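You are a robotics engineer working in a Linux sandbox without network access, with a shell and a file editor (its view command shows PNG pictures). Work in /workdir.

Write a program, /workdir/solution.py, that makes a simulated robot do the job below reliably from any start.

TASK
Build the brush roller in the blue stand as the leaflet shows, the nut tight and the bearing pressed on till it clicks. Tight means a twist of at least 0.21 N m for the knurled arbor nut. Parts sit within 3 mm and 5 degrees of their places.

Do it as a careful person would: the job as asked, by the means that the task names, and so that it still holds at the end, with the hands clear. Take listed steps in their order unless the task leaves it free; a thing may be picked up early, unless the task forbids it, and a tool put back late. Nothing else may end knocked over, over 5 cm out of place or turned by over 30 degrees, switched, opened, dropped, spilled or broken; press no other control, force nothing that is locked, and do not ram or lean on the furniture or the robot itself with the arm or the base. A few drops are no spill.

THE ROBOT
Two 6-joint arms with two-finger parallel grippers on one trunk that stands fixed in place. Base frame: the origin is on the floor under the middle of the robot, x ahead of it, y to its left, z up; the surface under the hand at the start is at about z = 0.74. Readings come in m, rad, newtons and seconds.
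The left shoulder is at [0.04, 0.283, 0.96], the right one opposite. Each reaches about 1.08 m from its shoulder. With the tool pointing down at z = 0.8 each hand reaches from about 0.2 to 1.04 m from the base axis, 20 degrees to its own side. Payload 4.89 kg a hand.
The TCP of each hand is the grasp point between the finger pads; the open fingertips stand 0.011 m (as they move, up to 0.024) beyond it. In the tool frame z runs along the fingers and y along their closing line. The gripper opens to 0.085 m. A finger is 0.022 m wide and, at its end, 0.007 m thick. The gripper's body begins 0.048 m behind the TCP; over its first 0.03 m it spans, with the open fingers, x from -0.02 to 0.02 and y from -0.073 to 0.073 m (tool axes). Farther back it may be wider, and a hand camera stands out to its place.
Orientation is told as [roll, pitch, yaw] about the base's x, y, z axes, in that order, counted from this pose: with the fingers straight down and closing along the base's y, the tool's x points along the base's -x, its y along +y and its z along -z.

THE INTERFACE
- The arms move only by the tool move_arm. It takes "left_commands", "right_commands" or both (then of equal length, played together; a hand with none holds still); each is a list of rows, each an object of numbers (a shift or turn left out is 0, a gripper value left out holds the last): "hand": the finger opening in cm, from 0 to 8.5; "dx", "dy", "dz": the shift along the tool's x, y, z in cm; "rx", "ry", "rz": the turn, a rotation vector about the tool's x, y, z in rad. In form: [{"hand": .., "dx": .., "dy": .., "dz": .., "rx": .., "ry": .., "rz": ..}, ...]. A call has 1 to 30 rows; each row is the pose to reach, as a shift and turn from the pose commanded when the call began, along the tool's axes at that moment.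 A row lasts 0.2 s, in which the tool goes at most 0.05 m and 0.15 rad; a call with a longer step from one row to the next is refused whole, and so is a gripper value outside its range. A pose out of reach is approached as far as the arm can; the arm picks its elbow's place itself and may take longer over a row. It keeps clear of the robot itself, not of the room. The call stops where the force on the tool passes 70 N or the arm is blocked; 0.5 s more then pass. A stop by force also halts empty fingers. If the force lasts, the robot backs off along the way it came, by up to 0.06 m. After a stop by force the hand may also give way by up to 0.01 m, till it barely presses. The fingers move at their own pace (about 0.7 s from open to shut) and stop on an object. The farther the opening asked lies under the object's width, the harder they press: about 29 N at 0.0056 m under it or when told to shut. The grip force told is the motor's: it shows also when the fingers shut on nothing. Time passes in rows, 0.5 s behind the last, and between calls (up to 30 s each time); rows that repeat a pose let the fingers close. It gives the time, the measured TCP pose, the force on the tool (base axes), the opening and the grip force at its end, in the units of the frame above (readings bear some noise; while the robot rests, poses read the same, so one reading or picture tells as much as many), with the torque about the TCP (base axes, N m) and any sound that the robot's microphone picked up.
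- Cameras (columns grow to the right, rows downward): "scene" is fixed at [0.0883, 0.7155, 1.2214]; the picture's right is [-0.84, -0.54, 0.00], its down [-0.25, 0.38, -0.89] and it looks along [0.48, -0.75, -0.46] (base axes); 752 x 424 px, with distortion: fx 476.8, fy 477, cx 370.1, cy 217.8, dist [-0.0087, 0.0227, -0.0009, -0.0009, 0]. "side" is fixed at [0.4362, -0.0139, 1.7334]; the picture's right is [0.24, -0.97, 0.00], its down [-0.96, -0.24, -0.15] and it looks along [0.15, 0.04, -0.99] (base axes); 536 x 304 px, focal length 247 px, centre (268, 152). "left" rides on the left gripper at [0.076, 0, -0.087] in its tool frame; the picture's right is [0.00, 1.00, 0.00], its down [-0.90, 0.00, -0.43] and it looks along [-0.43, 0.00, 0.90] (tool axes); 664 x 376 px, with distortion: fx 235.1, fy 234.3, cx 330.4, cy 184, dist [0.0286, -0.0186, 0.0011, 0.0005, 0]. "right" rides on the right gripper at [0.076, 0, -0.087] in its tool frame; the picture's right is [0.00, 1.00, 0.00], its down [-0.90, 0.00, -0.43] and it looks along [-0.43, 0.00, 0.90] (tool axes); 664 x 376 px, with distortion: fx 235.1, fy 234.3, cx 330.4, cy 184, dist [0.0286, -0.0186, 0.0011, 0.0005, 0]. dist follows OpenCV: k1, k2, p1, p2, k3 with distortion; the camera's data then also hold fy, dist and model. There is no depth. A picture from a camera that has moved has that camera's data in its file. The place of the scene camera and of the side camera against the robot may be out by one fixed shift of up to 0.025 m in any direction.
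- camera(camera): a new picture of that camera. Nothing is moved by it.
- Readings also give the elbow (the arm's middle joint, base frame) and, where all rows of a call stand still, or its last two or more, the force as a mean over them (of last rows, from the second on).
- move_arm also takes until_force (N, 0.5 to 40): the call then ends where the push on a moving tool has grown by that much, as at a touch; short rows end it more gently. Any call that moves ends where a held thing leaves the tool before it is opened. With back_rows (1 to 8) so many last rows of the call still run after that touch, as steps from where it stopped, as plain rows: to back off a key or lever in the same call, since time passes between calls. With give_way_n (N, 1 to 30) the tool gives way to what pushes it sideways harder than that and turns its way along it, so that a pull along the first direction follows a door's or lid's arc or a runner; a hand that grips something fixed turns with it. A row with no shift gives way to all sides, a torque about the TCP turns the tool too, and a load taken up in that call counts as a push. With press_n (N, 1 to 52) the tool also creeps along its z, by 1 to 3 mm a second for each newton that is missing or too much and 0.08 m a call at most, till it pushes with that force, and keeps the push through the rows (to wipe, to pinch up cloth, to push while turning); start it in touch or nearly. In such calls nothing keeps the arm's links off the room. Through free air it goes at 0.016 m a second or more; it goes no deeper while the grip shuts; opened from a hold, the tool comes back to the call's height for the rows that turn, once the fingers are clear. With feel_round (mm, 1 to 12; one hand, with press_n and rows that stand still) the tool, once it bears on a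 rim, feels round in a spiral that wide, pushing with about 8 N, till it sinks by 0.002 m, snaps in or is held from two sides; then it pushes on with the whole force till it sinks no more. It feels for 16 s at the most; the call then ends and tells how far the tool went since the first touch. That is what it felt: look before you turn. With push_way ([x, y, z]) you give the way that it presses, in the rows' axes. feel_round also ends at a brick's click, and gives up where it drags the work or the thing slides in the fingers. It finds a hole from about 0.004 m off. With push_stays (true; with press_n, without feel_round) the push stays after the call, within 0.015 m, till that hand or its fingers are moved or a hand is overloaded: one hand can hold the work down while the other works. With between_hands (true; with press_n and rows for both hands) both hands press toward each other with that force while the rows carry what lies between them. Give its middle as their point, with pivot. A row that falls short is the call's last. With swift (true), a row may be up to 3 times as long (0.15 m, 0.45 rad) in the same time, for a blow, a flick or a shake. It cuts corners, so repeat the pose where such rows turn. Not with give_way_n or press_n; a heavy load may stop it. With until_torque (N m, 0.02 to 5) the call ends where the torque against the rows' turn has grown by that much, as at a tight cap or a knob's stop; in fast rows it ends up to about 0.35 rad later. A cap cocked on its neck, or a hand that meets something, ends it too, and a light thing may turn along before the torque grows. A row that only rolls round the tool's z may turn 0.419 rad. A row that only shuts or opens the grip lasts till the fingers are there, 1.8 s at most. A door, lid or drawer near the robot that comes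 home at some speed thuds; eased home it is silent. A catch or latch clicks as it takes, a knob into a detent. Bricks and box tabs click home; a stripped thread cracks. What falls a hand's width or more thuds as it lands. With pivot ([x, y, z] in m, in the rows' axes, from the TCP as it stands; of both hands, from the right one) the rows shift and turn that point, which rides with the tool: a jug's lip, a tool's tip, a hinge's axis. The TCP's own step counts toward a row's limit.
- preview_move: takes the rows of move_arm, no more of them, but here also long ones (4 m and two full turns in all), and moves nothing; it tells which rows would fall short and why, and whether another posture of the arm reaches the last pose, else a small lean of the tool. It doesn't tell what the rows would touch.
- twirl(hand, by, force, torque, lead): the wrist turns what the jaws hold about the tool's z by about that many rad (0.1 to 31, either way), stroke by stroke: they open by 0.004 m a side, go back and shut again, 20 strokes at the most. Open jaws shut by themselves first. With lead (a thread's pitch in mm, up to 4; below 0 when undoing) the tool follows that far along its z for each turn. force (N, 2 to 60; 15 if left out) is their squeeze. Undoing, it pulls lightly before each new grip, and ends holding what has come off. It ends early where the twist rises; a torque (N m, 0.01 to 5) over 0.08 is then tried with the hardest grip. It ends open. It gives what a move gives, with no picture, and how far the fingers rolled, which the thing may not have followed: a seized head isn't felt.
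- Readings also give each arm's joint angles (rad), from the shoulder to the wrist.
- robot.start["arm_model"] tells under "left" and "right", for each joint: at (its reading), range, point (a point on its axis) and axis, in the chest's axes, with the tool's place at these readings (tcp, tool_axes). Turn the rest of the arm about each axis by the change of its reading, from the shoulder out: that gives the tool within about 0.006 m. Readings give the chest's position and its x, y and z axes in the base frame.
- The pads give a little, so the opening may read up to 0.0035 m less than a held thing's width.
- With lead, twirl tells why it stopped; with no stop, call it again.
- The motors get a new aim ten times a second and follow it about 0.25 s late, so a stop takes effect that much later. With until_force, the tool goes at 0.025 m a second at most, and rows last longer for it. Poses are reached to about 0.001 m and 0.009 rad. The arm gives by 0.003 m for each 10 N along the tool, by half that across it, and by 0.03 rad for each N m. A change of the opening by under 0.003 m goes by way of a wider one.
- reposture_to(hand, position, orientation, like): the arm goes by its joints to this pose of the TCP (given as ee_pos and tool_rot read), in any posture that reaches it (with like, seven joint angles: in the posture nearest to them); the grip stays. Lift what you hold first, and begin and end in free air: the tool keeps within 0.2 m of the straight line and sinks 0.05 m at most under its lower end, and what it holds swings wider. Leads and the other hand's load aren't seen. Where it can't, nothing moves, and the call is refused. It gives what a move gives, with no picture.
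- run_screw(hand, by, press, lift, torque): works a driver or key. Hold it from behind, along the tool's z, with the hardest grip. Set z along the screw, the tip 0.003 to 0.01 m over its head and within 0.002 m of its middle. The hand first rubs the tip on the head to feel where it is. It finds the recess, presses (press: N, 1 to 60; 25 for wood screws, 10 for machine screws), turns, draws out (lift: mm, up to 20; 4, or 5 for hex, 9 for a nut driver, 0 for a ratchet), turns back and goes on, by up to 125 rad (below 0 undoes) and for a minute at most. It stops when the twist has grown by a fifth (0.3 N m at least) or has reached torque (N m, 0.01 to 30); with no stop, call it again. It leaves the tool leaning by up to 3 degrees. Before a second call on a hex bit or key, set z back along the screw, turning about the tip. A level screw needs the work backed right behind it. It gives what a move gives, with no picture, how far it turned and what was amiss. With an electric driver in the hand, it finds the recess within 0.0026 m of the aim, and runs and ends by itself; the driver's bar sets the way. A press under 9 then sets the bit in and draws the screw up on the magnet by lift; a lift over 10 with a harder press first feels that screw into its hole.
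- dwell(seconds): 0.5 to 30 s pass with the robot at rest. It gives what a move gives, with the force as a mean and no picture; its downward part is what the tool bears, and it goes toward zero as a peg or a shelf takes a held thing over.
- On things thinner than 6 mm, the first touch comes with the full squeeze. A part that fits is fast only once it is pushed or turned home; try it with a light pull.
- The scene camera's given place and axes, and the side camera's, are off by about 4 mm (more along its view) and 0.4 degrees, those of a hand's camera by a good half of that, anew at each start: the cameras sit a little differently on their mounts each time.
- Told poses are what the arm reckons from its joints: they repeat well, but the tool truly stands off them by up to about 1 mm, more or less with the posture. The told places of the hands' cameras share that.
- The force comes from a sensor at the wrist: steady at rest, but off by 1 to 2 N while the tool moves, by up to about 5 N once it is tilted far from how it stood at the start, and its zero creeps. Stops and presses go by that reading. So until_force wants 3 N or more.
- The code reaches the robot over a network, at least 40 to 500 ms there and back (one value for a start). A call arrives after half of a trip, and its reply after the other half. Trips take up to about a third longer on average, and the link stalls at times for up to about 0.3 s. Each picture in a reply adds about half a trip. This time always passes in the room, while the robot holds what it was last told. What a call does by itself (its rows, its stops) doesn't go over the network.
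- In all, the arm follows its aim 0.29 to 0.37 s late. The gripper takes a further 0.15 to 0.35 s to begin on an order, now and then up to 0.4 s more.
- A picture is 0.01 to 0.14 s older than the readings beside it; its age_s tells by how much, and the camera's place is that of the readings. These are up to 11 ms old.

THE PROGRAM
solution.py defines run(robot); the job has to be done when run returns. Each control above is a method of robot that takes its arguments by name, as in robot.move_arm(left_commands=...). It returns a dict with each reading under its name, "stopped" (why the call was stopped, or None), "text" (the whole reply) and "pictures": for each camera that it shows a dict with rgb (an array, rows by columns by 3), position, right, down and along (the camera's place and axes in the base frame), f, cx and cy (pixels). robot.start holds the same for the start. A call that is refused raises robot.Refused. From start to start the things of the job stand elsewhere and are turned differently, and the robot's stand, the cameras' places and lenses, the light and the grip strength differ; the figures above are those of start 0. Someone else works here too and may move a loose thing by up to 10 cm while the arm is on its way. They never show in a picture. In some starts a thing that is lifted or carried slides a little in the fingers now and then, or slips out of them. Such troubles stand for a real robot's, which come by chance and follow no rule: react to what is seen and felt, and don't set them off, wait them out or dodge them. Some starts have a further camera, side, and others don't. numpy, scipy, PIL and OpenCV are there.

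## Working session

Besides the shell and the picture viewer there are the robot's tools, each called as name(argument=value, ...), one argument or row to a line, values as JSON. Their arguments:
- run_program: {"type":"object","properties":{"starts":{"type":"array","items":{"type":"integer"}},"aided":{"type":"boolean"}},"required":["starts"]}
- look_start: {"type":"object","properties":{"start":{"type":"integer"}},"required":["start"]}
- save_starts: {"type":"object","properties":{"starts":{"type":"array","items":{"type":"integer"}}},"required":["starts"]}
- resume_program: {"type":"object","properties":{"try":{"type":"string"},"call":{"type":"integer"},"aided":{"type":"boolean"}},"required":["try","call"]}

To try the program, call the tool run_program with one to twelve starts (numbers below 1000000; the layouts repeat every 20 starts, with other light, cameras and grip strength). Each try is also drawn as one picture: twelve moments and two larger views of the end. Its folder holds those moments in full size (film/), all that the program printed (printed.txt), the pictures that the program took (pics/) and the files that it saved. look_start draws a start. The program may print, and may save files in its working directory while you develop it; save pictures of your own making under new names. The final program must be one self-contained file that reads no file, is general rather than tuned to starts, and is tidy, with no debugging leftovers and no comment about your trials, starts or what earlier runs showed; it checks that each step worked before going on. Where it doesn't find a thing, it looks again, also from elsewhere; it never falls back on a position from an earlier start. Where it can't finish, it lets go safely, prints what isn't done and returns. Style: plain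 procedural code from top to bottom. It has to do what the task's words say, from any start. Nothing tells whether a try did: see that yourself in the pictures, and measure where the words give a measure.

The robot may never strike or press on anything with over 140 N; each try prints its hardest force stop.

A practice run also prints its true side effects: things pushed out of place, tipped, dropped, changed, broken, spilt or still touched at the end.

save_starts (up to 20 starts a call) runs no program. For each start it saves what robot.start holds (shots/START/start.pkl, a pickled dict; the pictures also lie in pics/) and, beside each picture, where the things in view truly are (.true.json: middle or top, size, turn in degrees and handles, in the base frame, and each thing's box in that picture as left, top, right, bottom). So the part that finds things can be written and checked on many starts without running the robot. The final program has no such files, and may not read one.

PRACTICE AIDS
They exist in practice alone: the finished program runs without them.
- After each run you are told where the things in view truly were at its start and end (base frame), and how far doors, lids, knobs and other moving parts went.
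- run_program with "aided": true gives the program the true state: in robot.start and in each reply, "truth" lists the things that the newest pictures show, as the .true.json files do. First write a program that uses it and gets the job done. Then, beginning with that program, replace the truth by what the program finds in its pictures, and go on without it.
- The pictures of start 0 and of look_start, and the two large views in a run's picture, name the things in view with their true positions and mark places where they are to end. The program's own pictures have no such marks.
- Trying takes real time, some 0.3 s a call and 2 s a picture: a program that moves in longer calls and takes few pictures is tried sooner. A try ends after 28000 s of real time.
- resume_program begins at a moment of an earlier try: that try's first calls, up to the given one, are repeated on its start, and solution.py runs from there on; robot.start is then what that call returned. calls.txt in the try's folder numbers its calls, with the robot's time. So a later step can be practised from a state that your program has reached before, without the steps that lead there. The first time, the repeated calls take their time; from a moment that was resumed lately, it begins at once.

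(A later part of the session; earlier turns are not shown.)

```bash
cd /workdir && sed -n 460,860p dev/main.py
```

```text
    return arm['side'] * reading(arm, 'joint angles')[-1]


def finger_reach(opening):
    """How far the fingertips stand beyond the TCP: the fingers swing on links."""
    return np.sqrt(0.0573 ** 2 - (opening / 2 - 0.0055) ** 2) - 0.0327


def send(arm, steps, place, frame, opening=None, **guard):
    """Plays rows and keeps track of the commanded pose. Returns whether the call was stopped."""
    rows = [dict(zip(('dx', 'dy', 'dz', 'rx', 'ry', 'rz'), map(float, step * np.repeat([100, 1], 3)))) for step in steps]
    if opening is not None:
        rows = [dict(row, hand=100 * float(opening)) for row in rows]
    arm['reply'] = arm['robot'].move_arm(**{arm['name'] + '_commands': rows}, **guard)
    stopped = bool(arm['reply']['stopped'])
    arm['clicked'] |= bool(re.search(r'heard.*(snap|click)', arm['reply']['text']))
    true_place, true_frame = measured_pose(arm)
    trust = 1.0 if stopped or 'press_n' in guard or np.linalg.norm(true_place - place) > 0.004 else 0.3
    arm['place'] = place + trust * (true_place - place)
    arm['frame'] = frame @ Rotation.from_rotvec(trust * Rotation.from_matrix(frame.T @ true_frame).as_rotvec()).as_matrix()
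    return stopped


def move(arm, place, frame=None, opening=None, step=0.045, hold=1, **guard):
    frame = arm['frame'] if frame is None else frame
    shift, turn = arm['frame'].T @ (place - arm['place']), Rotation.from_matrix(arm['frame'].T @ frame).as_rotvec()
    count = int(max(np.linalg.norm(shift) / step, np.linalg.norm(turn) / 0.14)) + 1
    if count + hold > 30:
        halfway = (arm['place'] + place) / 2, arm['frame'] @ Rotation.from_rotvec(turn / 2).as_matrix()
        return move(arm, *halfway, opening, step, 0, **guard) or move(arm, place, frame, opening, step, hold, **guard)
    shares = np.minimum(np.arange(1, count + hold + 1) / count, 1)
    return send(arm, shares[:, None] * np.concatenate([shift, turn]), place, frame, opening, **guard)


def roll(arm, angle, sink=0.0, step=0.4, hold=0, **guard):
    """Turns the hand about its own axis, clockwise from above, and sinks along it."""
    count = int(abs(angle) / step) + 1
    shares = np.minimum(np.arange(1, count + hold + 1) / count, 1)
    place, frame = arm['place'] + sink * arm['frame'][:, 2], arm['frame'] @ turned(yaw=angle)
    return send(arm, shares[:, None] * np.array([0, 0, sink, 0, 0, angle]), place, frame, **guard)


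def turn_to(arm, yaw):
    goal = (yaw - yaw_of(arm['frame']) + wrist(arm) + np.pi) % (2 * np.pi) - np.pi
    for _ in range(5):
        if abs(wrist(arm) - goal) < 0.15:
            return
        roll(arm, np.clip(wrist(arm) - goal, -3, 3))
    raise RuntimeError('the wrist is blocked')


def set_fingers(arm, opening):
    send(arm, np.zeros((2, 6)), arm['place'], arm['frame'], opening)


def holds(arm, width):
    return abs(reading(arm, 'gripper_width') - width) < 0.003


def look(arm):
    return make_view(arm['robot'].camera(camera=arm['name'])['pictures'][arm['name']], arm['mount'])


def within_reach(arm, place):
    """The place, drawn in toward the arm's base if the upright hand can't get that far."""
    reach = np.hypot(np.sqrt(0.817 ** 2 - (place[2] - 0.718) ** 2) + 0.1, 0.133) - 0.018
    base = np.array([0.06, 0.42 * arm['side'], place[2]])
    return base + (place - base) * min(1, reach / apart(place, base))


def rise(arm):
    if arm['place'][2] < TRAVEL - 0.005:
        move(arm, within_reach(arm, at_height(arm['place'], TRAVEL)), step=0.035, hold=0)


def travel(arm, place, z=TRAVEL, opening=None, pitch=0.0, step=0.045):
    """Goes over everything on the table to above this place, the hand unturned."""
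    rise(arm)
    turn_to(arm, 0.0)
    arm['parked'] = False
    move(arm, within_reach(arm, at_height(place, z)), turned(pitch=pitch) @ DOWN, opening, step)


def park(arm):
    if not arm['parked']:
        travel(arm, arm['rest'], arm['rest'][2])
        arm['parked'] = True


def other_arm(job, arm):
    return next(other for other in job['arms'] if other is not arm)


def arm_for(job, place):
    """The arm to work at this place; the other gets out of its way."""
    arm, other = sorted(job['arms'], key=lambda arm: 0.02 * arm['parked'] - arm['side'] * place[1])
    park(other)
    return arm


def beside_known(job, margin):
    """The map without the stand's block, the holder, the known parts and this much round them."""
    known = [(part['place'], PARTS[part['kind']]['radius']) for part in job['parts']]
    known += [(job['stand'][0], 0.031), (job['holder'], 0.025)]
    return np.all([distance_to(place) > radius + margin for place, radius in known], 0)


def unknown_ground(job):
    """The part of the map where neither the table nor a thing of the job has been seen."""
    return ~job['bare'] & beside_known(job, 0.01) & (distance_to(job['stand'][0]) > 0.09)


def under_large_things(job):
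    """The part of the map that is off the table or under large things such as the leaflet."""
    return without_specks(unknown_ground(job), 0.062)


def bare_spot(job, arm):
    """A place on the table, at this arm's side, with nothing near it."""
    roomy = (ring_mean(job['bare'], 0, 0.07) > 0.97) & beside_known(job, 0.07)
    cost = distance_to((0.47, 0.45 * arm['side'])) + 9 * ~roomy
    return at_height(MAP[np.unravel_index(cost.argmin(), cost.shape)], TABLE)


def obstacles(job, near):
    """Level discs round this place that the hand must keep clear of: x, y, z and radius."""
    (stand, frame), holder = job['stand'], job['holder']
    arbor = at_height(stand, FOOT) if job['stack'] else holder
    things = [(*part['place'], PARTS[part['kind']]['radius']) for part in job['parts']]
    things += [(*holder, 0.034), (*(holder + SQUARE * UP), 0.017)]
    things += [(*(arbor + z * UP), 0.009) for z in np.linspace(COLLAR, ARBOR, 12)]
    if job['stack']:
        things += [(*at_height(stand, z), BRUSH['radius']) for z in np.linspace(FOOT + COLLAR, job['stack'], 10)]
    for x, y, z in (PLATE, *((*BLOCK[:2], z) for z in np.linspace(PLATE[2], BLOCK[2], 4))):
        for edge in np.linspace(-1, 1, 13):
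            for point in ((edge * x, y), (edge * x, -y), (x, edge * y), (-x, edge * y)):
                things.append((*(stand + frame @ [*point, z]), 0.0))
    things = np.array(things + [(x, y, TRAVEL, 0.0) for x, y, _ in MAP[::4, ::4][under_large_things(job)[::4, ::4]]])
    return things[np.hypot(*(things[:, :2] - near[:2]).T) < 0.25]


def clearance(things, place, frame, opening):
    """The least sideways gap between the obstacles and the hand: fingers, links, body and camera."""
    local, gap = (things[:, :3] - place) @ frame, 1.0
    boxes = ((-0.011, 0.011, opening / 2 + 0.01, 0.028), (-0.014, 0.014, opening / 2 + 0.022, -0.011),
             (-0.02, 0.02, 0.073, -0.036), (-0.04, 0.1, 0.045, -0.058))
    for x_from, x_to, half_width, tip in boxes:
        outside = np.abs(local[:, :2] - [(x_from + x_to) / 2, 0]) - [(x_to - x_from) / 2, half_width]
        gaps = np.linalg.norm(np.maximum(outside, 0), axis=1) + np.minimum(outside.max(1), 0) - things[:, 3]
        gap = min(gap, gaps[local[:, 2] < tip].min(initial=1.0))
    return gap


def clear_yaw(job, arm, place, opening, wish=0.0):
    """The yaw near the wish in which the hand gets from where it hovers down to the place with room to spare."""
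    things, way = obstacles(job, place), np.linspace(arm['place'], place, 5)
    yaws = yaw_of(arm['frame']) - wrist(arm) + np.linspace(-2.9, 2.9, 59)
    gaps = np.array([min(clearance(things, spot, turned(yaw=yaw) @ DOWN, opening) for spot in way) for yaw in yaws])
    best = (np.minimum(gaps, 0.02) - 0.002 * np.abs(yaws - wish)).argmax()
    return yaws[best], gaps[best]


def in_hand(arm, place, frame):
    """A pose in the tool's axes."""
    tool_place, tool_frame = measured_pose(arm)
    return tool_frame.T @ (place - tool_place), tool_frame.T @ frame


def from_hand(arm, held):
    tool_place, tool_frame = measured_pose(arm)
    return tool_place + tool_frame @ held[0], tool_frame @ held[1]


def bring(arm, held, place, yaw=0.0, **how):
    """Moves the held thing, upright, to the place."""
    frame = turned(yaw=yaw) @ held[1].T
    return move(arm, place - frame @ held[0], frame, **how)


def carries(arm):
    """Whether the hand still has its load. Over the stand, fingers that lost a ring may have shut on the arbor."""
    if not arm['load'] or holds(arm, 0.0):
        return False
    return holds(arm, arm['load']['width']) or apart(arm['place'], arm['stand']) > 0.02


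def set_down(arm):
    """Sets what the hand still holds down at its home, lets go and rises."""
    load = arm['load']
    if carries(arm):
        travel(arm, load['home'], step=0.025)
    if carries(arm):
        bring(arm, load['held'], at_height(load['home'], from_hand(arm, load['held'])[0][2]), hold=2)
        bring(arm, load['held'], load['home'] - 0.01 * UP, step=0.004, until_force=5)
    set_fingers(arm, min(reading(arm, 'gripper_width') + 0.014, 0.085))
    arm['load'] = None
    rise(arm)
    set_fingers(arm, 0.085)


# ---------------------------------------------------------------- looking about

def behind_roller(job, view, place):
    sight = np.linspace(place, view['eye'], 60)
    return ((np.hypot(*(sight - job['stand'][0])[:, :2].T) < 0.03) & (sight[:, 2] < (job['stack'] or 0) + 0.005)).any()


def on_plate(job, places):
    stand, frame = job['stand']
    return (np.abs((places - stand) @ frame)[..., :2] < PLATE[:2]).all(-1)


def on_fixture(job, view, place):
    """Whether what shows at this place is of the stand, the holder or the roller."""
    return on_plate(job, place) or apart(place, job['holder']) < 0.038 or behind_roller(job, view, place)


def take_in(job, view):
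    """Brings the list of loose parts and the map of bare table up to date, and returns the parts in the view."""
    job['bare'] |= bare_table(view)
    found = [part for part in find_parts(view) if not on_fixture(job, view, part['place'])]
    job['parts'] = found + [old for old in job['parts'] if all(apart(old['place'], new['place']) > 0.025 for new in found)]
    return found


def survey(job, lookouts):
    views = []
    for x, y, z, tilt in lookouts:
        arm = arm_for(job, (x, y))
        travel(arm, (x, y), z, 0.085, -tilt)
        views.append(dict(look(arm), arm=arm))
    return views


def round_about(place, z, spread):
    """Lookouts that show this place from four sides."""
    return [(place[0] + ahead, place[1] + aside, z, 0.0)
            for ahead, aside in ((-0.01, -spread), (0.09, -spread), (0.09, spread), (-0.01, spread))]


def confirm_arbor(job, place):
    """Looks from straight above whether the arbor stands about here, and returns its place or None."""
    arm = arm_for(job, place)
    travel(arm, place, max(TRAVEL, place[2] + ARBOR + 0.055), 0.085)
    place, _, sharpness = fit([look(arm)], 'arbor', place, LEVEL, (0.016, 0.016, 0), rounds=2)
    return place if sharpness > 2.4 else None


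def calibrate(job, arm):
    """Looks at the stand from high and low and from two sides, to learn how this hand's camera sits."""
    park(other_arm(job, arm))
    stand, frame = job['stand']
    low, views = at_height(stand, TABLE + BLOCK[2] + 0.04), []
    travel(arm, stand, opening=0.085)
    for wish in (0.0, -2.6 * arm['side']):
        rise(arm)
        yaw, gap = clear_yaw(job, arm, low, 0.085, wish)
        turn_to(arm, yaw)
        move(arm, at_height(stand, TRAVEL), turned(yaw=yaw) @ DOWN)
        views.append(look(arm))
        if gap > 0.005:
            move(arm, low, step=0.035)
            views.append(look(arm))
    arm['mount'], job['stand'], miss = fit_mount(views, stand, frame)
    if miss > 0.6:
        raise RuntimeError('the stand does not show clearly')
    arm['stand'] = job['stand'][0]


def get_bearings(job):
    """Finds the stand and the arbor, calibrates the cameras and lists the loose parts."""
    views = []
    for lookouts in LOOKOUTS:
        views += survey(job, lookouts)
        job['stand'] = find_stand(views)
        places = [place for place in find_holders(views) if job['stand'] and apart(place, job['stand'][0]) > 0.07]
        job['holder'] = next((place for place in (confirm_arbor(job, place) for place in places) if place is not None), None)
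        if job['holder'] is not None:
            break
    else:
        raise RuntimeError('the stand and the arbor were not found')
    job['bare'] = np.any([bare_table(view) for view in views], 0)
    for arm in sorted(job['arms'], key=lambda arm: arm['side'] * job['holder'][1]):
        calibrate(job, arm)
    for view in views:
        take_in(job, remount(view, view['arm']['mount']))


# ---------------------------------------------------------------- the arbor

def grip_arbor(job, arm, place):
    """Grips the standing arbor and lifts it. Returns whether it is in the hand."""
    place = confirm_arbor(job, place)
    if place is None:
        return False
    move(arm, arm['place'], opening=0.045, hold=0)
    move(arm, place + (ARBOR + 0.035) * UP)
    move(arm, place + GRIP * UP, step=0.005, until_force=6)
    place, _, sharpness = fit([look(arm)], 'arbor', place, LEVEL, (0.005, 0.005, 0.006))
    if sharpness < 2.4:
        return False
    move(arm, place + GRIP * UP)
    set_fingers(arm, 0.0)
    if not holds(arm, SHAFT):
        set_fingers(arm, 0.045)
        return False
    if apart(place, job['holder']) < 0.015:
        job['holder'] = at_height(place, TABLE + HOLDER)
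    arm['load'] = dict(held=in_hand(arm, place, LEVEL), home=place, width=SHAFT)
    move(arm, arm['place'] + 0.07 * UP, step=0.012)
    return holds(arm, SHAFT)


def sink_arbor(arm, held, socket):
    """Sets the foot on the socket and turns it under a light push till the square drops in. Returns whether it did."""
    rim = TABLE + BLOCK[2]
    bring(arm, held, at_height(socket, rim + 0.005), step=0.02)
    bring(arm, held, at_height(socket, rim - 0.008), step=0.002, until_force=4)
    for yaw in np.arange(0, -1.8, -0.065):
        foot = from_hand(arm, held)[0]
        if foot[2] < rim - 0.005 or not holds(arm, SHAFT):
            break
        bring(arm, held, at_height(socket, foot[2]), yaw, hold=3, press_n=6)
    if from_hand(arm, held)[0][2] < rim - 0.005:
        move(arm, arm['place'], hold=14, press_n=8)
    return from_hand(arm, held)[0][2] < FOOT + 0.012


def seat_arbor(job, arm):
    """Carries the arbor to the stand, measures both in one picture and sinks it in. Returns whether it sits there."""
    for _ in range(3):
        held = arm['load']['held']
        for spot in (arm['place'], arm['stand'] + [0.06, 0, 0]):
            move(arm, at_height(spot, TABLE + BLOCK[2] + 0.025 + held[0][2]), DOWN, step=0.012, hold=2)
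            if not holds(arm, SHAFT):
                return False
        view = look(arm)
        socket = fit([view], 'stand', arm['stand'], job['stand'][1], (0.002, 0.002, 0))[0]
        *steady, sharpness = fit([view], 'arbor', *from_hand(arm, held), (0.004, 0.001, 0.008))
        foot, tilted, best = fit([view], 'arbor', *steady, (0.012, 0, 0.003), (0, 0.08, 0))
        held = in_hand(arm, *((foot + [0.002, 0, 0], tilted @ turned(pitch=-0.015)) if best > 1.07 * sharpness else steady))
        arm['load']['held'] = held
        if sink_arbor(arm, held, socket):
            set_fingers(arm, 0.05)
            arm['load'] = None
            travel(arm, arm['stand'])
            view, foot = look(arm), at_height(arm['stand'], FOOT)
            seated, perched = (fit([view], 'arbor', foot + lift * UP, LEVEL, (0.001, 0.001, 0))[2] for lift in (0.0, SQUARE))
            return seated > max(2.4, perched)
        if not holds(arm, SHAFT):
            break
    return False


def find_arbor(job, arm):
    """Looks for the arbor under the hand and then all over the table. Returns its place and, if it lies, its heading."""
    move(arm, within_reach(arm, at_height(arm['place'], HIGH)), step=0.035)
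    lost, on_table = arm['place'], ring_mean(unknown_ground(job), 0, 0.05) < 0.1
    for lookouts in (round_about(lost, HIGH, 0.1), round_about(lost + [0.03, 0, 0], HIGH, 0.15), *LOOKOUTS):
        near = lost
        for _ in range(2):
            views = survey(job, lookouts)
            found = find_standing_arbor(views, near) or find_lying_arbor(views, on_table)
            if not found:
                break
            for view in views:
                take_in(job, view)
            near = found[0]
            lookouts = round_about(near, HIGH - 0.04, 0.06)
        if found:
            return found
    raise RuntimeError('the arbor got away and was not found')


def pick_up_lying(job, arm, middle, heading):
    """Grips the lying arbor across its shaft, so that it can be set down on its foot."""
    frame, along = turned(yaw=heading + np.pi) @ DOWN, turned(yaw=heading)[:, 0]
    foot, things = middle - ARBOR / 2 * along, obstacles(job, middle)
    spots = [at_height(foot + far * along, TABLE + 0.002 + finger_reach(SHAFT)) for far in (0.11, 0.1, 0.12, 0.09, 0.08)]
    spot = max(spots, key=lambda spot: min(clearance(things, spot, frame, 0.034), 0.004))
    travel(arm, spot, opening=0.034)
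    turn_to(arm, heading + np.pi)
    move(arm, spot + 0.06 * UP, frame, step=0.03)
    if move(arm, spot, step=0.004, until_force=6):
        # A finger has landed on something beside the arbor: roll it clear of that first.
        spot = max(spot + frame[:, 1] * [[0.025], [-0.025]], key=lambda spot: clearance(things, spot, frame, 0.034))
        move(arm, at_height(spot, arm['place'][2] + 0.001), step=0.004, until_force=6)
        move(arm, spot, step=0.004, until_force=6)
    set_fingers(arm, 0.0)
    if holds(arm, SHAFT):
        # Its collar keeps the foot a little higher than the top.
        held = in_hand(arm, foot + 0.005 * UP, LEVEL)[0] * [1, 0, 1], DOWN @ turned(pitch=-np.pi / 2 - 0.055)
        arm['load'] = dict(held=held, home=bare_spot(job, arm), width=SHAFT)
        move(arm, arm['place'] + 0.06 * UP, step=0.012)
    else:
        set_fingers(arm, 0.034)


def set_arbor(job):
    place, heading = job['holder'], None
    for _ in range(8):
```

```bash
cd /workdir && sed -n 860,1250p dev/main.py
```

```text
    for _ in range(8):
        arm = arm_for(job, place)
        if heading is not None:
            pick_up_lying(job, arm, place, heading)
        elif grip_arbor(job, arm, place) and seat_arbor(job, arm):
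            job['stack'] = FOOT + COLLAR
            return
        set_down(arm)
        place, heading = find_arbor(job, arm)
    raise RuntimeError('the arbor did not go into the stand')


# ---------------------------------------------------------------- the rings

def grip_part(job, arm, part):
    """Goes down on a part, looking again on the way, and lifts it. Returns whether it is in the hand."""
    kind, place = part['kind'], part['place']
    width = 2 * PARTS[kind]['radius']
    opening, grip_height = width + 0.014, TABLE + 0.002 + finger_reach(width)
    yaw, gap = clear_yaw(job, arm, at_height(place, grip_height), opening)
    if gap < -0.004 or apart(within_reach(arm, at_height(place, grip_height)), place) > 0.012:
        return False
    turn_to(arm, yaw)
    frame = turned(yaw=yaw) @ DOWN
    for z, how in ((grip_height + 0.045, dict(step=0.035)), (grip_height, dict(step=0.005, until_force=7))):
        stopped = move(arm, at_height(place, z), frame, opening, **how)
        view, before = look(arm), place
        place, _, sharpness = fit([view], kind, place, LEVEL, (0.009, 0.009, 0))
        if stopped or apart(place, before) > 0.005 or unlikeness(view, kind, place, sharpness) > 12:
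            return False
    if apart(place, arm['place']) > 0.001:
        move(arm, at_height(place, grip_height), frame)
    set_fingers(arm, 0.0)
    if not holds(arm, width):
        set_fingers(arm, opening)
        return False
    held_place, _ = in_hand(arm, place, LEVEL)
    arm['load'] = dict(held=(held_place * [1, 0, 1], DOWN), home=place, width=width)
    rise(arm)
    return True


def roomiest_grip(job, arm, kind, middle, axis):
    """The hand's pose, leaning if need be, with most room to close on the ring's level diameter, and that room."""
    radius, height, stand = PARTS[kind]['radius'], PARTS[kind]['height'], job['stand'][0]
    things = obstacles(job, middle)
    things = things[things[:, 2] > middle[2] - abs(axis[2]) * height / 2 - np.hypot(*axis[:2]) * radius + 0.005]
    grips = []
    for yaw in yaw_of(arm['frame']) - wrist(arm) + np.linspace(-2.8, 2.8, 57):
        for frame in (turned(pitch=lean, yaw=yaw) @ DOWN for lean in np.linspace(-0.6, 0.6, 9)):
            over_roller = apart(middle - 0.2 * frame[:, 2], stand) < min(0.12, apart(middle, stand) - 0.001)
            for aside in () if over_roller or abs(frame[:, 1] @ axis) > 0.12 else (0.0, -0.005, 0.005):
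                place = middle + frame @ [aside, 0, 0.006 - finger_reach(2 * radius)]
                gap = clearance(things, place, frame, 2 * radius + 0.012)
                worth = min(gap, 0.005) + 0.02 * abs(frame[:, 2] @ axis) + 0.002 * frame[0, 2] - 0.3 * abs(aside)
                grips.append((worth, place, frame, gap))
    return max(grips, key=lambda grip: grip[0])[1:]


def lay_aside(job, arm, kind, held):
    home = bare_spot(job, arm) + PARTS[kind]['height'] * UP
    job['parts'].append(dict(kind=kind, place=home, miss=0.0))
    arm['load'] = dict(held=held, home=home, width=2 * PARTS[kind]['radius'])
    set_down(arm)


def lay_flat(job, kind, middle, axis):
    """Picks up a ring that lies askew or in a corner, and lays it on bare table. Returns whether it got hold."""
    arm, width = arm_for(job, middle), 2 * PARTS[kind]['radius']
    job['parts'] = [part for part in job['parts'] if apart(part['place'], middle) > 0.018]
    travel(arm, middle, opening=width + 0.012)
    place, frame, gap = roomiest_grip(job, arm, kind, middle, axis)
    if gap < -0.008:
        return False
    above = place + frame[:, 2] / frame[2, 2] * (TRAVEL - place[2])
    turn_to(arm, yaw_of(frame))
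    move(arm, above, frame)
    if move(arm, place, frame, step=0.005, until_force=5):
        move(arm, arm['place'] - 0.003 * frame[:, 2])
    if np.linalg.norm(arm['place'] - place) < 0.015:
        set_fingers(arm, 0.0)
    held = in_hand(arm, middle, LEVEL)[0] * [1, 0, 1], DOWN
    if not holds(arm, width) or move(arm, above, frame, step=0.005, until_force=12):
        move(arm, above, frame, width + 0.012, step=0.01)
        return False
    lay_aside(job, arm, kind, held)
    return True


def odd_spots(job, kind, views):
    """Places where something about as large as this part lies that is not accounted for, the likeliest first."""
    radius, from_stand, plate = PARTS[kind]['radius'], distance_to(job['stand'][0]), on_plate(job, MAP)
    odd = share_of_views(views, 0.012, lambda tint: ~np.where(plate, is_blue(tint), is_backdrop(tint)))
    odd *= beside_known(job, 0.003)
    open_ground = (ring_mean(under_large_things(job), 0, 0.012) < 0.01) & (from_stand < 0.55)
    score = ring_mean(odd * open_ground, 0, radius) - 0.7 * ring_mean(odd, radius + 0.006, radius + 0.02)
    # The edges and bolts of the stand and the holder look a little odd too.
    score[(from_stand < 0.09) | (distance_to(job['holder']) < 0.05)] *= 0.6
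    return [at_height(MAP[cell], TABLE + 0.012) for cell in peaks(score, 0.1, 6)]


def rescue(job, kind, spots, least):
    """Looks closely at these spots for a ring of this kind, and lays the likeliest flat if it is alike enough."""
    found = []
    for rank, spot in enumerate(spots):
        views = survey(job, round_about(spot + [0.03, 0, 0], TRAVEL, 0.07))
        views = [view for view in views if in_sight(view, spot) and not behind_roller(job, view, spot)]
        if len(views) > 1:
            likeness, middle, axis = find_askew(views, kind, spot)
            found.append((likeness - 0.15 * rank, middle, axis))
            if likeness > 3:
                break
    for likeness, middle, axis in sorted(found, key=lambda ring: -ring[0])[:2]:
        if likeness > least and lay_flat(job, kind, middle, axis):
            return


def fetch(job, kind):
    """Finds a loose part of this kind and returns the arm that has lifted it."""
    views, searches, failures = [], 0, 0
    while failures < 9:
        known = [part for part in job['parts'] if part['kind'] == kind]
        if not known:
            if searches == 12:
                break
            if searches % 4 < len(LOOKOUTS):
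                for view in survey(job, LOOKOUTS[searches % 4]):
                    take_in(job, view)
                    views.append(view)
            else:
                rescue(job, kind, odd_spots(job, kind, views), 1.5)
                views = []
            searches += 1
            continue
        part = min(known, key=lambda part: part['miss'] + 10 * apart(part['place'], job['stand'][0]))
        arm = arm_for(job, part['place'])
        travel(arm, part['place'] + [0.015, 0, 0], opening=0.085)
        job['parts'] = [other for other in job['parts'] if other is not part]
        here = [new for new in take_in(job, look(arm)) if new['kind'] == kind and apart(new['place'], part['place']) < 0.02]
        failures += 1
        if here:
            job['parts'] = [other for other in job['parts'] if other is not here[0]]
            move(arm, within_reach(arm, at_height(here[0]['place'], TRAVEL)), hold=0)
            if grip_part(job, arm, here[0]):
                return arm
            job['parts'].append(here[0])
            if failures % 3 == 0:
                rescue(job, kind, [here[0]['place']], 0.5)
    raise RuntimeError(f'the {kind} could not be picked up')


def arbor_top(arm, view):
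    """Where the top of the arbor is in the stand, as this view has it."""
    return fit([view], 'tip', at_height(arm['stand'], FOOT), LEVEL, (0.003, 0.003, 0), step=0.0005)[0] + ARBOR * UP


def line_up(arm, kind):
    """Measures the held ring and the arbor's top in one picture and brings the ring just over it. Returns the top."""
    if holds(arm, arm['load']['width']):
        travel(arm, arm['stand'] + [0.045, 0, 0], TRAVEL + 0.005)
    if not holds(arm, arm['load']['width']):
        return None
    view = look(arm)
    top = arbor_top(arm, view)
    place, frame = from_hand(arm, arm['load']['held'])
    steady, _, sharpness = fit([view], kind, place, frame, (0.001, 0.001, 0), step=0.0005)
    loose, tilted, best = fit([view], kind, place, frame, (0.008, 0.001, 0.008), (0, 0.36, 0))
    slid = best > 1.1 * sharpness or np.linalg.norm(steady - place) > 0.0014
    arm['load']['held'] = in_hand(arm, *((loose, tilted @ turned(pitch=0.035)) if slid else (steady, frame)))
    bring(arm, arm['load']['held'], top + (PARTS[kind]['height'] + 0.005) * UP, step=0.02)
    return top


def lower_onto(arm, kind, top, seat):
    """Lowers the ring down the arbor to its seat, or as far as it goes. Returns whether it is round the arbor."""
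    held, height = arm['load']['held'], PARTS[kind]['height']
    goal = max(seat - 0.001, top[2] - PALM - held[0][2] - height)
    for force in (4, 9):
        bring(arm, held, at_height(top, goal + height), step=0.002, until_force=force)
        if not holds(arm, arm['load']['width']):
            return False
        if from_hand(arm, held)[0][2] - height > top[2] - 0.005:
            move(arm, arm['place'], hold=3, press_n=8, feel_round=4)
            top = at_height(from_hand(arm, held)[0], top[2])
        elif from_hand(arm, held)[0][2] - height < goal + 0.004:
            break
    return from_hand(arm, held)[0][2] - height < top[2] - 0.009


def thread_on(arm, kind, seat):
    """Lets the held ring go on the arbor and says so. One that won't go on is put back, one that got away is left."""
    for _ in range(3):
        top = line_up(arm, kind)
        if top is None:
            break
        if lower_onto(arm, kind, top, seat):
            set_fingers(arm, arm['load']['width'] + 0.012)
            arm['load'] = None
            return True
    set_down(arm)
    return False


def shows_on_arbor(arm, kind, seat):
    """Backs off and looks whether a ring of this kind lies on the arbor at this height."""
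    travel(arm, arm['stand'] - [0.03, 0, 0], opening=0.085)
    view, expected = look(arm), at_height(arm['stand'], seat + PARTS[kind]['height'])
    arm['top'] = arbor_top(arm, view)
    seated, lodged = (fit([view], kind, expected + lift * UP, LEVEL, (0, 0, 0.004))[2] for lift in (0.0, 0.011))
    face = tints_round(view, expected, 0.0115, np.pi, 4.0)
    brightness, redness, _ = face.mean(0)
    unlike_bare_steel = {'flange': brightness < -0.55, 'bearing': redness > 0.1}.get(kind, True)
    return colour_miss(face, kind, 'face').mean() < 10 and unlike_bare_steel and lodged < max(1.2 * seated, 3.5)


def press_down(arm, shaft, lowest, force):
    """Straddles the arbor with the fingertips and pushes what sits on it down, at most to this height."""
    opening = shaft + 0.004
    travel(arm, arm['top'], opening=opening)
    goal = max(lowest + finger_reach(opening), arm['top'][2] - PALM)
    move(arm, at_height(arm['top'], goal), step=0.003, until_force=force)


def put_on(job, kind, *seats):
    """Gets a ring of this kind onto the arbor and down to one of these heights. Returns the arm that did it."""
    for _ in range(8):
        arm = fetch(job, kind)
        went_on = thread_on(arm, kind, seats[0])
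        near = apart(arm['place'], arm['stand']) < 0.08
        if not went_on:
            take_in(job, look(arm))
        if near and any(shows_on_arbor(arm, kind, seat) for seat in seats):
            return arm
        if went_on:
            press_down(arm, SHAFT, seats[0] + PARTS[kind]['height'], 8)
            if shows_on_arbor(arm, kind, seats[0]):
                return arm
            raise RuntimeError(f'the {kind} does not sit in its place')
    raise RuntimeError(f'the {kind} did not go on')


# ---------------------------------------------------------------- the nut and the bearing

def regrip_nut(arm, z, wrist_goal):
    """Lets go of the nut, turns the wrist back, centres the hand on the arbor and grips. Returns the idle torque."""
    set_fingers(arm, 0.045)
    roll(arm, wrist(arm) - wrist_goal)
    move(arm, at_height(arm['top'], z), turned(yaw=yaw_of(arm['frame'])) @ DOWN, step=0.015, hold=0)
    idle = reading(arm, 'ft_torque')[2]
    set_fingers(arm, 0.0)
    return idle


def bears_twist(arm):
    """Whether the nut stands a twist well over the one asked for."""
    set_fingers(arm, 0.045)
    roll(arm, wrist(arm) - 1.0)
    arm['reply'] = arm['robot'].twirl(hand=arm['name'], by=1.5, torque=1.2 * TIGHT, force=60)
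    arm['place'], arm['frame'] = measured_pose(arm)
    return 'rose to the torque' in arm['reply']['text']


def screw_nut(arm, seat):
    """Runs the nut down stroke by stroke, then tightens it in small steps. Returns whether it is tight."""
    width = 2 * PARTS['nut']['radius']
    z, lowest = (level + 0.0025 + finger_reach(width) for level in (FOOT + THREAD, seat))
    travel(arm, arm['top'], opening=0.045)
    idle = []
    for _ in range(14):
        idle.append(regrip_nut(arm, z, 2.4))
        if not holds(arm, width):
            return False
        sink = min(LEAD * 4.8 / (2 * np.pi), z - lowest)
        z -= sink
        if roll(arm, 4.8, sink, until_torque=0.1) and z < lowest + LEAD:
            break
    for stroke in range(7):
        idle.append(regrip_nut(arm, lowest, 1.0))
        for _ in range(12):
            roll(arm, 0.09, hold=2)
            firm = reading(arm, 'ft_torque')[2] - np.mean(idle) > 1.7 * TIGHT
            if firm:
                break
        if (firm or stroke >= 3) and bears_twist(arm):
            return True
    return False


def click_bearing(arm, seat):
    """Presses the bearing on, harder if need be. Returns whether it has clicked."""
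    for force in (15, 25, 35):
        if not arm['clicked']:
            press_down(arm, STUB, seat + PARTS['bearing']['height'] - 0.025, force)
    return arm['clicked']


def pull_off(job, arm, kind, seat):
    """Tries the ring on the arbor with a light pull. Returns whether it has come off and is in the hand."""
    width, height = 2 * PARTS[kind]['radius'], PARTS[kind]['height']
    place = at_height(arm['top'], seat + 0.0025 + finger_reach(width))
    travel(arm, place, opening=width + 0.012)
    move(arm, place, step=0.004, until_force=6)
    set_fingers(arm, 0.0)
    held = in_hand(arm, at_height(place, seat + height), LEVEL)[0] * [1, 0, 1], DOWN
    if holds(arm, width) and not move(arm, at_height(place, TRAVEL), step=0.002, until_force=5):
        arm['load'] = dict(held=held, home=bare_spot(job, arm) + height * UP, width=width)
        return True
    move(arm, place, opening=width + 0.012, step=0.01)
    return False


def turn_over(job, giver, kind):
    """Passes the held ring face to face to the other hand, which lays it on the table the other side up."""
    taker, width, height = other_arm(job, giver), 2 * PARTS[kind]['radius'], PARTS[kind]['height']
    face = (finger_reach(width) + 0.002 - height) * UP
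    park(taker)
    park(giver)
    for arm, back, opening in ((giver, 0.0, None), (taker, 0.06, width + 0.014)):
        frame = Rotation.from_rotvec(-arm['side'] * np.pi / np.sqrt(8) * np.array([1, 1, 0])).as_matrix() @ DOWN
        move(arm, MEETING - frame @ (face + (height / 2 + back) * UP), frame, opening, step=0.025)
    if holds(giver, width):
        place, frame = from_hand(giver, giver['load']['held'])
        place = fit([look(taker)], kind, place, frame, (0.006, 0.006, 0))[0] - height * frame[:, 2]
        move(taker, place - taker['frame'] @ (face + 0.03 * UP))
        if not move(taker, place - taker['frame'] @ face, step=0.004, until_force=5):
            set_fingers(taker, 0.0)
    free, holder = (giver, taker) if holds(taker, width) else (taker, giver)
    set_fingers(free, width + 0.014)
    move(free, free['place'] - 0.05 * free['frame'][:, 2], step=0.01)
    held, giver['load'] = (face, DOWN) if holder is taker else giver['load']['held'], None
    for arm in (free, holder):
        move(arm, arm['rest'], DOWN, step=0.025)
    lay_aside(job, holder, kind, held)


def fasten(job, kind, seats, make_fast):
    """Puts the nut or the bearing on and makes it fast. They take hold one side up only, and both sides look alike."""
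    for _ in range(4):
        for arm in job['arms']:
            arm['clicked'] = False
        arm = put_on(job, kind, *seats)
        fast = make_fast(arm, seats[-1])
        set_fingers(arm, 0.05)
        if fast and shows_on_arbor(arm, kind, seats[-1]):
            return
        if not pull_off(job, arm, kind, seats[-1]):
            break
        turn_over(job, arm, kind)
    raise RuntimeError(f'the {kind} could not be made fast')


# ---------------------------------------------------------------- the job

def build(job, step):
    if step == 'arbor':
        get_bearings(job)
        set_arbor(job)
        return
    if step == 'nut':
        fasten(job, step, (FOOT + THREAD, job['stack']), screw_nut)
    elif step == 'bearing':
        fasten(job, step, (FOOT + SHOULDER,), click_bearing)
    else:
        put_on(job, step, job['stack'])
    job['stack'] += PARTS[step]['height']


def run(robot):
    arms = [dict(robot=robot, name=name, side=side, reply=robot.start, rest=np.array([0.45, 0.45 * side, 1.06]),
                 mount=np.zeros(6), load=None, parked=False, clicked=False) for name, side in (('left', 1), ('right', -1))]
    for arm in arms:
        arm['place'], arm['frame'] = measured_pose(arm)
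    job = dict(arms=arms, parts=[], stack=None)
    to_do = ['arbor', *ORDER]
    try:
        while to_do:
            build(job, to_do[0])
            to_do.pop(0)
        print('The brush roller is built.')
    except (RuntimeError, robot.Refused) as trouble:
        print(f'Stopped: {trouble}. Not done: {", ".join(to_do)}.')
    for arm in arms:
        try:
            if arm['load'] or reading(arm, 'gripper_force') > 10:
                set_down(arm)
            park(arm)
        except (RuntimeError, robot.Refused) as trouble:
            print(f'The {arm["name"]} hand could not be parked: {trouble}.')
```

```bash
cd /workdir && cat dev/runlog.py dev/show.py dev/debug.py dev/more.py dev/summ.py dev/exp_drop3.py
```

```text
import re,glob,json,numpy as np,cv2,sys
sys.path.insert(0,'/workdir/dev')
import main as M
def nums(s): return np.array([float(x) for x in re.findall(r'-?\d+\.?\d*(?:e-?\d+)?',s)])
def pics(run):
    """yield dict(n, cam, file, mount, stand, ctx (stack of (name,args)), after (log lines until next call))"""
    L=open(f'/workdir/runs/{run}/log.txt').read().split('\n')
    files=sorted((f for f in glob.glob(f'/workdir/runs/{run}/pics/*.png') if not f.split('/')[-1].startswith('000')),key=lambda f:int(f.split('/')[-1].split('_')[0]))
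    mount={'left':np.zeros(6),'right':np.zeros(6)}; stand={}; ctx=[]; i=0; cam=None
    for j,l in enumerate(L):
        if len(l)<8 or not re.match(r'\s*\d+\.\d ',l): continue
        body=l[7:]; depth=(len(body)-len(body.lstrip())-1)//2; body=body.strip()
        m=re.match(r'#(\d+) PIC (\w+)',body)
        if m:
            cam=m[2]; after=[]
            for k in L[j+1:]:
                if '#' in k[:24]: break
                after.append(k[7:].strip())
            if i<len(files): yield dict(run=run,n=int(m[1]),cam=cam,file=files[i],mount=mount.get(cam),stand=stand.get(cam),ctx=[c for d,c in ctx if d<depth],after=after)
            i+=1
        elif body.startswith('fit_mount'):
            r=body.split('->')[1]; v=re.findall(r'\[([^\]]*)\]',r); mount[cam]=nums(v[0])/1000; stand[cam]=nums(v[1])/1000
        elif re.match(r'\w+ \(',body) and '->' not in body:
            ctx=[(d,c) for d,c in ctx if d<depth]+[(depth,body)]
def load(p):
    d=json.load(open(p['file'][:-4]+'.json')); d['rgb']=cv2.imread(p['file'])[:,:,::-1].copy(); return d
def view(p): return M.make_view(load(p),p['mount'])
import cv2,numpy as np
def overlay(project,view,rgb,pts,half=60,scale=5,centre=None,text=''):
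    u=project(view,pts); c=np.round(u.reshape(-1,2).mean(0) if centre is None else centre).astype(int)
    hx,hy=(half,half) if np.isscalar(half) else half
    im=cv2.copyMakeBorder(rgb,300,300,300,300,0)[c[1]+300-hy:c[1]+300+hy,c[0]+300-hx:c[0]+300+hx]
    im=cv2.resize(im,None,fx=scale,fy=scale,interpolation=cv2.INTER_CUBIC)[:,:,::-1].copy()
    for l in (u-(c-[hx,hy])+.5)*scale-.5:
        for q in l[::2]: cv2.circle(im,tuple(np.round(q).astype(int)),0 if scale<4 else 1,(0,255,0),-1)
    cv2.putText(im,text,(3,12),0,.4,(0,255,255),1)
    return im
def sheet(ims,cols,out='/tmp/m.png'):
    ims=list(ims)
    while len(ims)%cols: ims.append(np.zeros_like(ims[0]))
    cv2.imwrite(out,np.vstack([np.hstack(ims[i:i+cols]) for i in range(0,len(ims),cols)]))


# ================= DEBUG WRAPPER =================
import functools as _ft, time as _time, pickle as _pk
np.set_printoptions(precision=1, suppress=True, linewidth=220)
_log = open('log.txt', 'w', buffering=1)
_D = dict(depth=0, t=0, pic=0, truth=None, quiet=0)
def _p(*a): print('%6.1f' % _D['t'], '  ' * _D['depth'], *a, file=_log)
def _f(x):
    if isinstance(x, np.ndarray):
        if x.shape == (3, 3): return 'R' + str(np.degrees(Rotation.from_matrix(x).as_euler('xyz')))
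        return str(x * 1000) if x.size < 10 else '<arr>'
    if isinstance(x, dict): return x.get('name') or (x['kind'] + _f(x['place']) + '%.1f' % x['miss'] if 'kind' in x else '.')
    if isinstance(x, (list, tuple)): return '(' + ' '.join(_f(y) for y in x) + ')'
    if isinstance(x, (float, np.floating)): return '%.4g' % x
    return str(x)
def _wrap(name, enter=True, quiet=False):
    if name not in globals(): return
    fn = globals()[name]
    @_ft.wraps(fn)
    def w(*a, **k):
        if _D['quiet']: return fn(*a, **k)
        if enter: _p(name, _f([x for x in a if not isinstance(x, dict) or 'name' in x or 'kind' in x]))
        _D['depth'] += 1; _D['quiet'] += quiet
        try: r = fn(*a, **k)
        finally: _D['depth'] -= 1; _D['quiet'] -= quiet
        if not enter: _p(name, _f([x for x in a if not isinstance(x, dict)][:2]), '->', _f(r))
        elif r is not None: _p(name, '->', _f(r))
        return r
    globals()[name] = w
for _n in 'get_bearings calibrate confirm_arbor set_arbor grip_arbor sink_arbor fetch grip_part put_back line_up lower_onto thread_on shows_on_arbor press_down put_on put_on_nut put_on_bearing screw_nut survey'.split() + MORE: _wrap(_n)
for _n in 'fit fit_mount find_stand find_holders take_in clear_yaw unlikeness'.split() + MOREQ: _wrap(_n, False, True)
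class _Spy:
    def __init__(s, robot): s.r = robot; s.start = robot.start; s.Refused = robot.Refused; s.n = 0
    def __getattr__(s, name):
        def call(**k):
            s.n += 1
            r = getattr(s.r, name)(**k)
            if name == 'camera':
                _p('#%d PIC' % s.n, k['camera'])
                T = r.get('truth')
                if T:
                    old = _D['truth'] or []
                    for t in T:
                        key = (t['name'], tuple(t['centre']), t['tilt'], t['yaw'] // 8)
                        if key not in old and t['name'] != 'leaflet': _p('     TRUTH', t['name'], t['centre'], 'yaw', t['yaw'], 'tilt', t['tilt'], t['foot_top_z']); old.append(key)
                    _D['truth'] = old
            elif 'time' in r:
                _D['t'] = r['time']
                h = 'left' if 'left_commands' in k else 'right' if 'right_commands' in k else k.get('hand', _D.get('h', 'left')); _D['h'] = h
                extra = [l for l in r['text'].split('\n') if l.strip() and not l.startswith(('left', 'right', 'chest', 'time', 'truth'))]
                _p('#%d' % s.n, name[:5], h[0], np.array(r[h + '_ee_pos']) * 1000, np.degrees(r[h + '_tool_rot']), 'F', np.array(r[h + '_contact_force']), 'Tz', r[h + '_ft_torque'][2], 'w %.1f' % (r[h + '_gripper_width'] * 1000), r[h + '_gripper_force'], {a: b for a, b in k.items() if 'commands' not in a} or '', ' | '.join(e[:330] for e in extra))
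            return r
        return call
_run = run
def run(robot):
    _run(_Spy(robot))
    print('sim time', _D['t'])
MORE = 'seat_arbor find_arbor pick_up_lying set_down rescue lay_flat bears_twist turn_over lay_aside pull_off fasten click_bearing'.split(); MOREQ = 'find_lying_arbor find_standing_arbor find_askew roomiest_grip odd_spots bare_spot'.split()
import sys,re,glob
for run in sorted(sum((glob.glob(f'/workdir/runs/{a}*') for a in sys.argv[1:]),[])):
    try: L=open(run+'/log.txt').read().split('\n')
    except Exception: continue
    n=lambda s:sum(s in l for l in L)
    print('==',run.split('/')[-1],'fetch',n(' fetch ('),'grip_part',n('grip_part ('),'F',n('grip_part -> False'),'survey',n('survey ('),'line_up',n('line_up ('),'put_back',n('put_back ('),'press',n('press_down ('),'grip_arbor',n('grip_arbor ('),'sink',n('sink_arbor ('),'feel',n("'feel_round'"),'nut',[l.split()[-1] for l in L if 'screw_nut ->' in l], 'conf',[l.split()[-1][:-1] for i,l in enumerate(L) if 'fit (arbor' in l and 'confirm_arbor ->' in L[i+1]])
    for l in L:
        if re.search(r'left the|slid|slip|thud|no longer|lost',l): print('    ',l[:60],'...',l[l.find(' w '):][:300])


_thread = thread_on
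_fetch = fetch
_X = dict(job=None, rng=None, done=set(), n=0)
def fetch(job, kind):
    _X['job'] = job
    return _fetch(job, kind)
def thread_on(arm, kind, seat):
    job = _X['job']
    if _X['rng'] is None:
        _X['rng'] = np.random.default_rng(int(arm['robot'].start['pictures']['left']['rgb'].astype(int).sum()))
    rng = _X['rng']; key = (kind, round(seat, 3))
    if key in _X['done'] or not holds(arm, arm['load']['width']): return _thread(arm, kind, seat)
    _X['done'].add(key)
    if rng.random() > 0.45: return _thread(arm, kind, seat)
    r = PARTS[kind]['radius']; a = rng.uniform(0, 2 * np.pi); d = np.array([np.cos(a), np.sin(a), 0])
    if rng.random() < 0.45:
        aim = at_height(job['holder'] + d * rng.uniform(0.01, 0.035 + 0.5 * r), TABLE + 0.08); mode = 'holder'
    else:
        stand, frame = job['stand']
        local = d / np.max(np.abs(d[:2]) / PLATE[:2])
        aim = at_height(stand + frame @ (local + d * rng.uniform(-0.004, 0.8 * r)), TABLE + 0.09); mode = 'plate'
    travel(arm, aim)
    yaw, gap = clear_yaw(job, arm, aim, 2 * r + 0.01)
    while gap < 0.004 and aim[2] < TRAVEL - 0.03:
        aim = aim + 0.02 * UP; yaw, gap = clear_yaw(job, arm, aim, 2 * r + 0.01)
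    turn_to(arm, yaw); move(arm, aim, turned(yaw=yaw) @ DOWN, step=0.02, until_force=6)
    _p('DROP', kind, mode, _f(aim), 'stand', _f(arm['stand']), _f(job['stand'][1]), 'holder', _f(job['holder']))
    set_fingers(arm, 2 * r + 0.01); rise(arm); set_fingers(arm, 0.0)
    return _thread(arm, kind, seat)
```

```bash
cd /workdir && grep -n -E "DROP|TRUTH brass|rescue|lay_flat|find_askew|odd_spots|lay_aside|Stopped" runs/027_start72/log.txt | cut -c1-260 | head -60; grep -n "#266" -B8 -A8 runs/027_start72/log.txt | cut -c1-260
```

```text
10:   4.8           TRUTH brass wheel brush [0.796, -0.141, 0.75] yaw -98.0 tilt 0 [0.74, 0.761]
139: 134.9      DROP flange plate [600.7 -22.7 830. ] stand [649.6 -49.8 740. ] R[0.  0.  0.1] holder [717.4 110.3 748. ]
323: 287.8      DROP brass brush holder [720.3  97.1 820. ] stand [650.2 -49.7 740. ] R[0.  0.  0.1] holder [717.4 110.3 748. ]
333: 297.4         TRUTH brass wheel brush [0.721, 0.064, 0.768] yaw 179.0 tilt 90 [0.735, 0.801]
396: 365.9      odd_spots (brass brush (. . . . . . . . . . . . . . . .)) -> ([726.  60. 752.] [750.  68. 752.] [700.  62. 752.] [718.  84. 752.] [678.  -4. 752.] [738.  38. 752.])
397: 365.9      rescue (brass brush ([726.  60. 752.] [750.  68. 752.] [700.  62. 752.] [718.  84. 752.] [678.  -4. 752.] [738.  38. 752.]) 1.5)
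408: 382.3        find_askew ((. . . .) brass brush) -> (2.487 [721.5  65.6 761.3] [  29.3  987.3 -155.9])
419: 398.7        find_askew ((. . . .) brass brush) -> (1.694 [734.   69.5 746.7] [   0.   987.2 -159.3])
430: 415.2        find_askew ((. . . .) brass brush) -> (1.722 [710.9  64.1 765.6] [ 266.9  956.3 -119.4])
441: 431.2        find_askew ((. . . .) brass brush) -> (1.146 [721.   81.  756.1] [ -49.  -860.2  507.6])
454: 456.6        find_askew ((. . .) brass brush) -> (0.6196 [690.  -18.  747.4] [999.2   0.  -40. ])
467: 480.3        find_askew ((. . . .) brass brush) -> (1.229 [727.   55.3 738.1] [439.4 854.8 276.1])
468: 480.3        lay_flat (brass brush [721.5  65.6 761.3] [  29.3  987.3 -155.9])
478: 519.1          lay_aside (left brass brush ([ 5.3  0.  14.2] R[180.   0. 180.]))
489: 544.2        lay_flat -> True
492: 545.4           TRUTH brass wheel brush [0.5, 0.45, 0.75] yaw -169.0 tilt 180 [0.74, 0.761]
554: 612.4      odd_spots (brass brush (. . . . . . . . . . . . . . . .)) -> ([500. 448. 752.] [492. 424. 752.] [508. 472. 752.] [482. 466. 752.] [518. 430. 752.] [474. 442. 752.])
555: 612.4      rescue (brass brush ([500. 448. 752.] [492. 424. 752.] [508. 472. 752.] [482. 466. 752.] [518. 430. 752.] [474. 442. 752.]) 1.5)
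566: 627.1        find_askew ((. . . .) brass brush) -> (7.24 [498.7 449.3 751.7] [   0.    0. 1000.])
567: 627.1        lay_flat (brass brush [498.7 449.3 751.7] [   0.    0. 1000.])
578: 667.2          lay_aside (left brass brush ([ 0.4 -0.  13.8] R[180.   0. 180.]))
590: 692.5        lay_flat -> True
654: 759.7      odd_spots (brass brush (. . . . . . . . . . . . . . . .)) -> ([470. 448. 752.] [478. 424. 752.] [496. 448. 752.] [452. 430. 752.] [482. 470. 752.] [678.  -4. 752.])
655: 759.7      rescue (brass brush ([470. 448. 752.] [478. 424. 752.] [496. 448. 752.] [452. 430. 752.] [482. 470. 752.] [678.  -4. 752.]) 1.5)
666: 774.0        find_askew ((. . . .) brass brush) -> (7.222 [470.3 450.7 752. ] [-40.    0.  999.2])
667: 774.0        lay_flat (brass brush [470.3 450.7 752. ] [-40.    0.  999.2])
676: 809.1          lay_aside (left brass brush ([ 0.   0.  14.5] R[180.   0. 180.]))
686: 830.6        lay_flat -> True
689: 831.8           TRUTH brass wheel brush [0.468, 0.45, 0.75] yaw 10.0 tilt 180 [0.74, 0.761]
483- 526.4              #259 move_ l [475.2 449.5 985.2] [0.  0.  0.2] F [-0.8  0.7 -1.3] Tz -0.01 w 54.0 18.6  
484- 532.8              #260 move_ l [475.  449.5 875.5] [0.  0.  0.2] F [-0.6  1.  -0.7] Tz 0.0 w 54.0 19.4 {'until_force': 5} 
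485- 538.9              #261 move_ l [475.3 450.  777.1] [0.  0.  0.2] F [-0.3  0.1 -0.4] Tz -0.01 w 54.0 19.2 {'until_force': 5} stopped in row 27 (left hand): the force on the tool changed by as much as was asked; the commanded pose now lies on the row's lin
486- 540.5              #262 move_ l [475.2 450.  777.2] [0.  0.  0.2] F [-0.5 -0.1 -0.6] Tz 0.0 w 68.3 0.0  
487- 542.6              #263 move_ l [474.5 449.9 985.3] [ 0.  -0.1  0.2] F [-0.5  0.5  0. ] Tz -0.01 w 68.3 0.1  
488- 544.2              #264 move_ l [474.7 450.  985.2] [ 0.   0.  -0.3] F [-0.6  0.5 -0.3] Tz -0.02 w 85.3 0.1  
489- 544.2        lay_flat -> True
490- 545.4      #265 move_ l [485.6 450.2 985.3] [ 0.   0.  -0.2] F [-0.3  0.  -0.6] Tz -0.01 w 85.3 0.2  
491: 545.4      #266 PIC left
492- 545.4           TRUTH brass wheel brush [0.5, 0.45, 0.75] yaw -169.0 tilt 180 [0.74, 0.761]
493- 545.4      take_in () -> (flange[565.7 181.  750.7]0.2)
494- 545.4      survey (((0.5 -0.22 1.06 0) (0.74 -0.2 1.06 0.2) (0.5 0.28 1.06 0) (0.74 0.28 1.06 0.2)))
495- 547.9        #267 move_ l [ 450.4  449.5 1060.6] [ 0.  -0.1 -0.2] F [0.  0.7 0. ] Tz -0.03 w 85.3 0.1  
496- 550.1        #268 move_ r [ 500.4 -219.7 1059.6] [-0.2  0.   0.3] F [ 0.5 -0.5  0.9] Tz -0.01 w 85.3 0.1  
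497- 550.1        #269 PIC right
498- 552.6        #270 move_ r [ 740.2 -200.1 1059.4] [  0.  -11.3   0.2] F [ 0.6 -0.4  0.4] Tz 0.0 w 85.3 0.1  
499- 552.6        #271 PIC right
```

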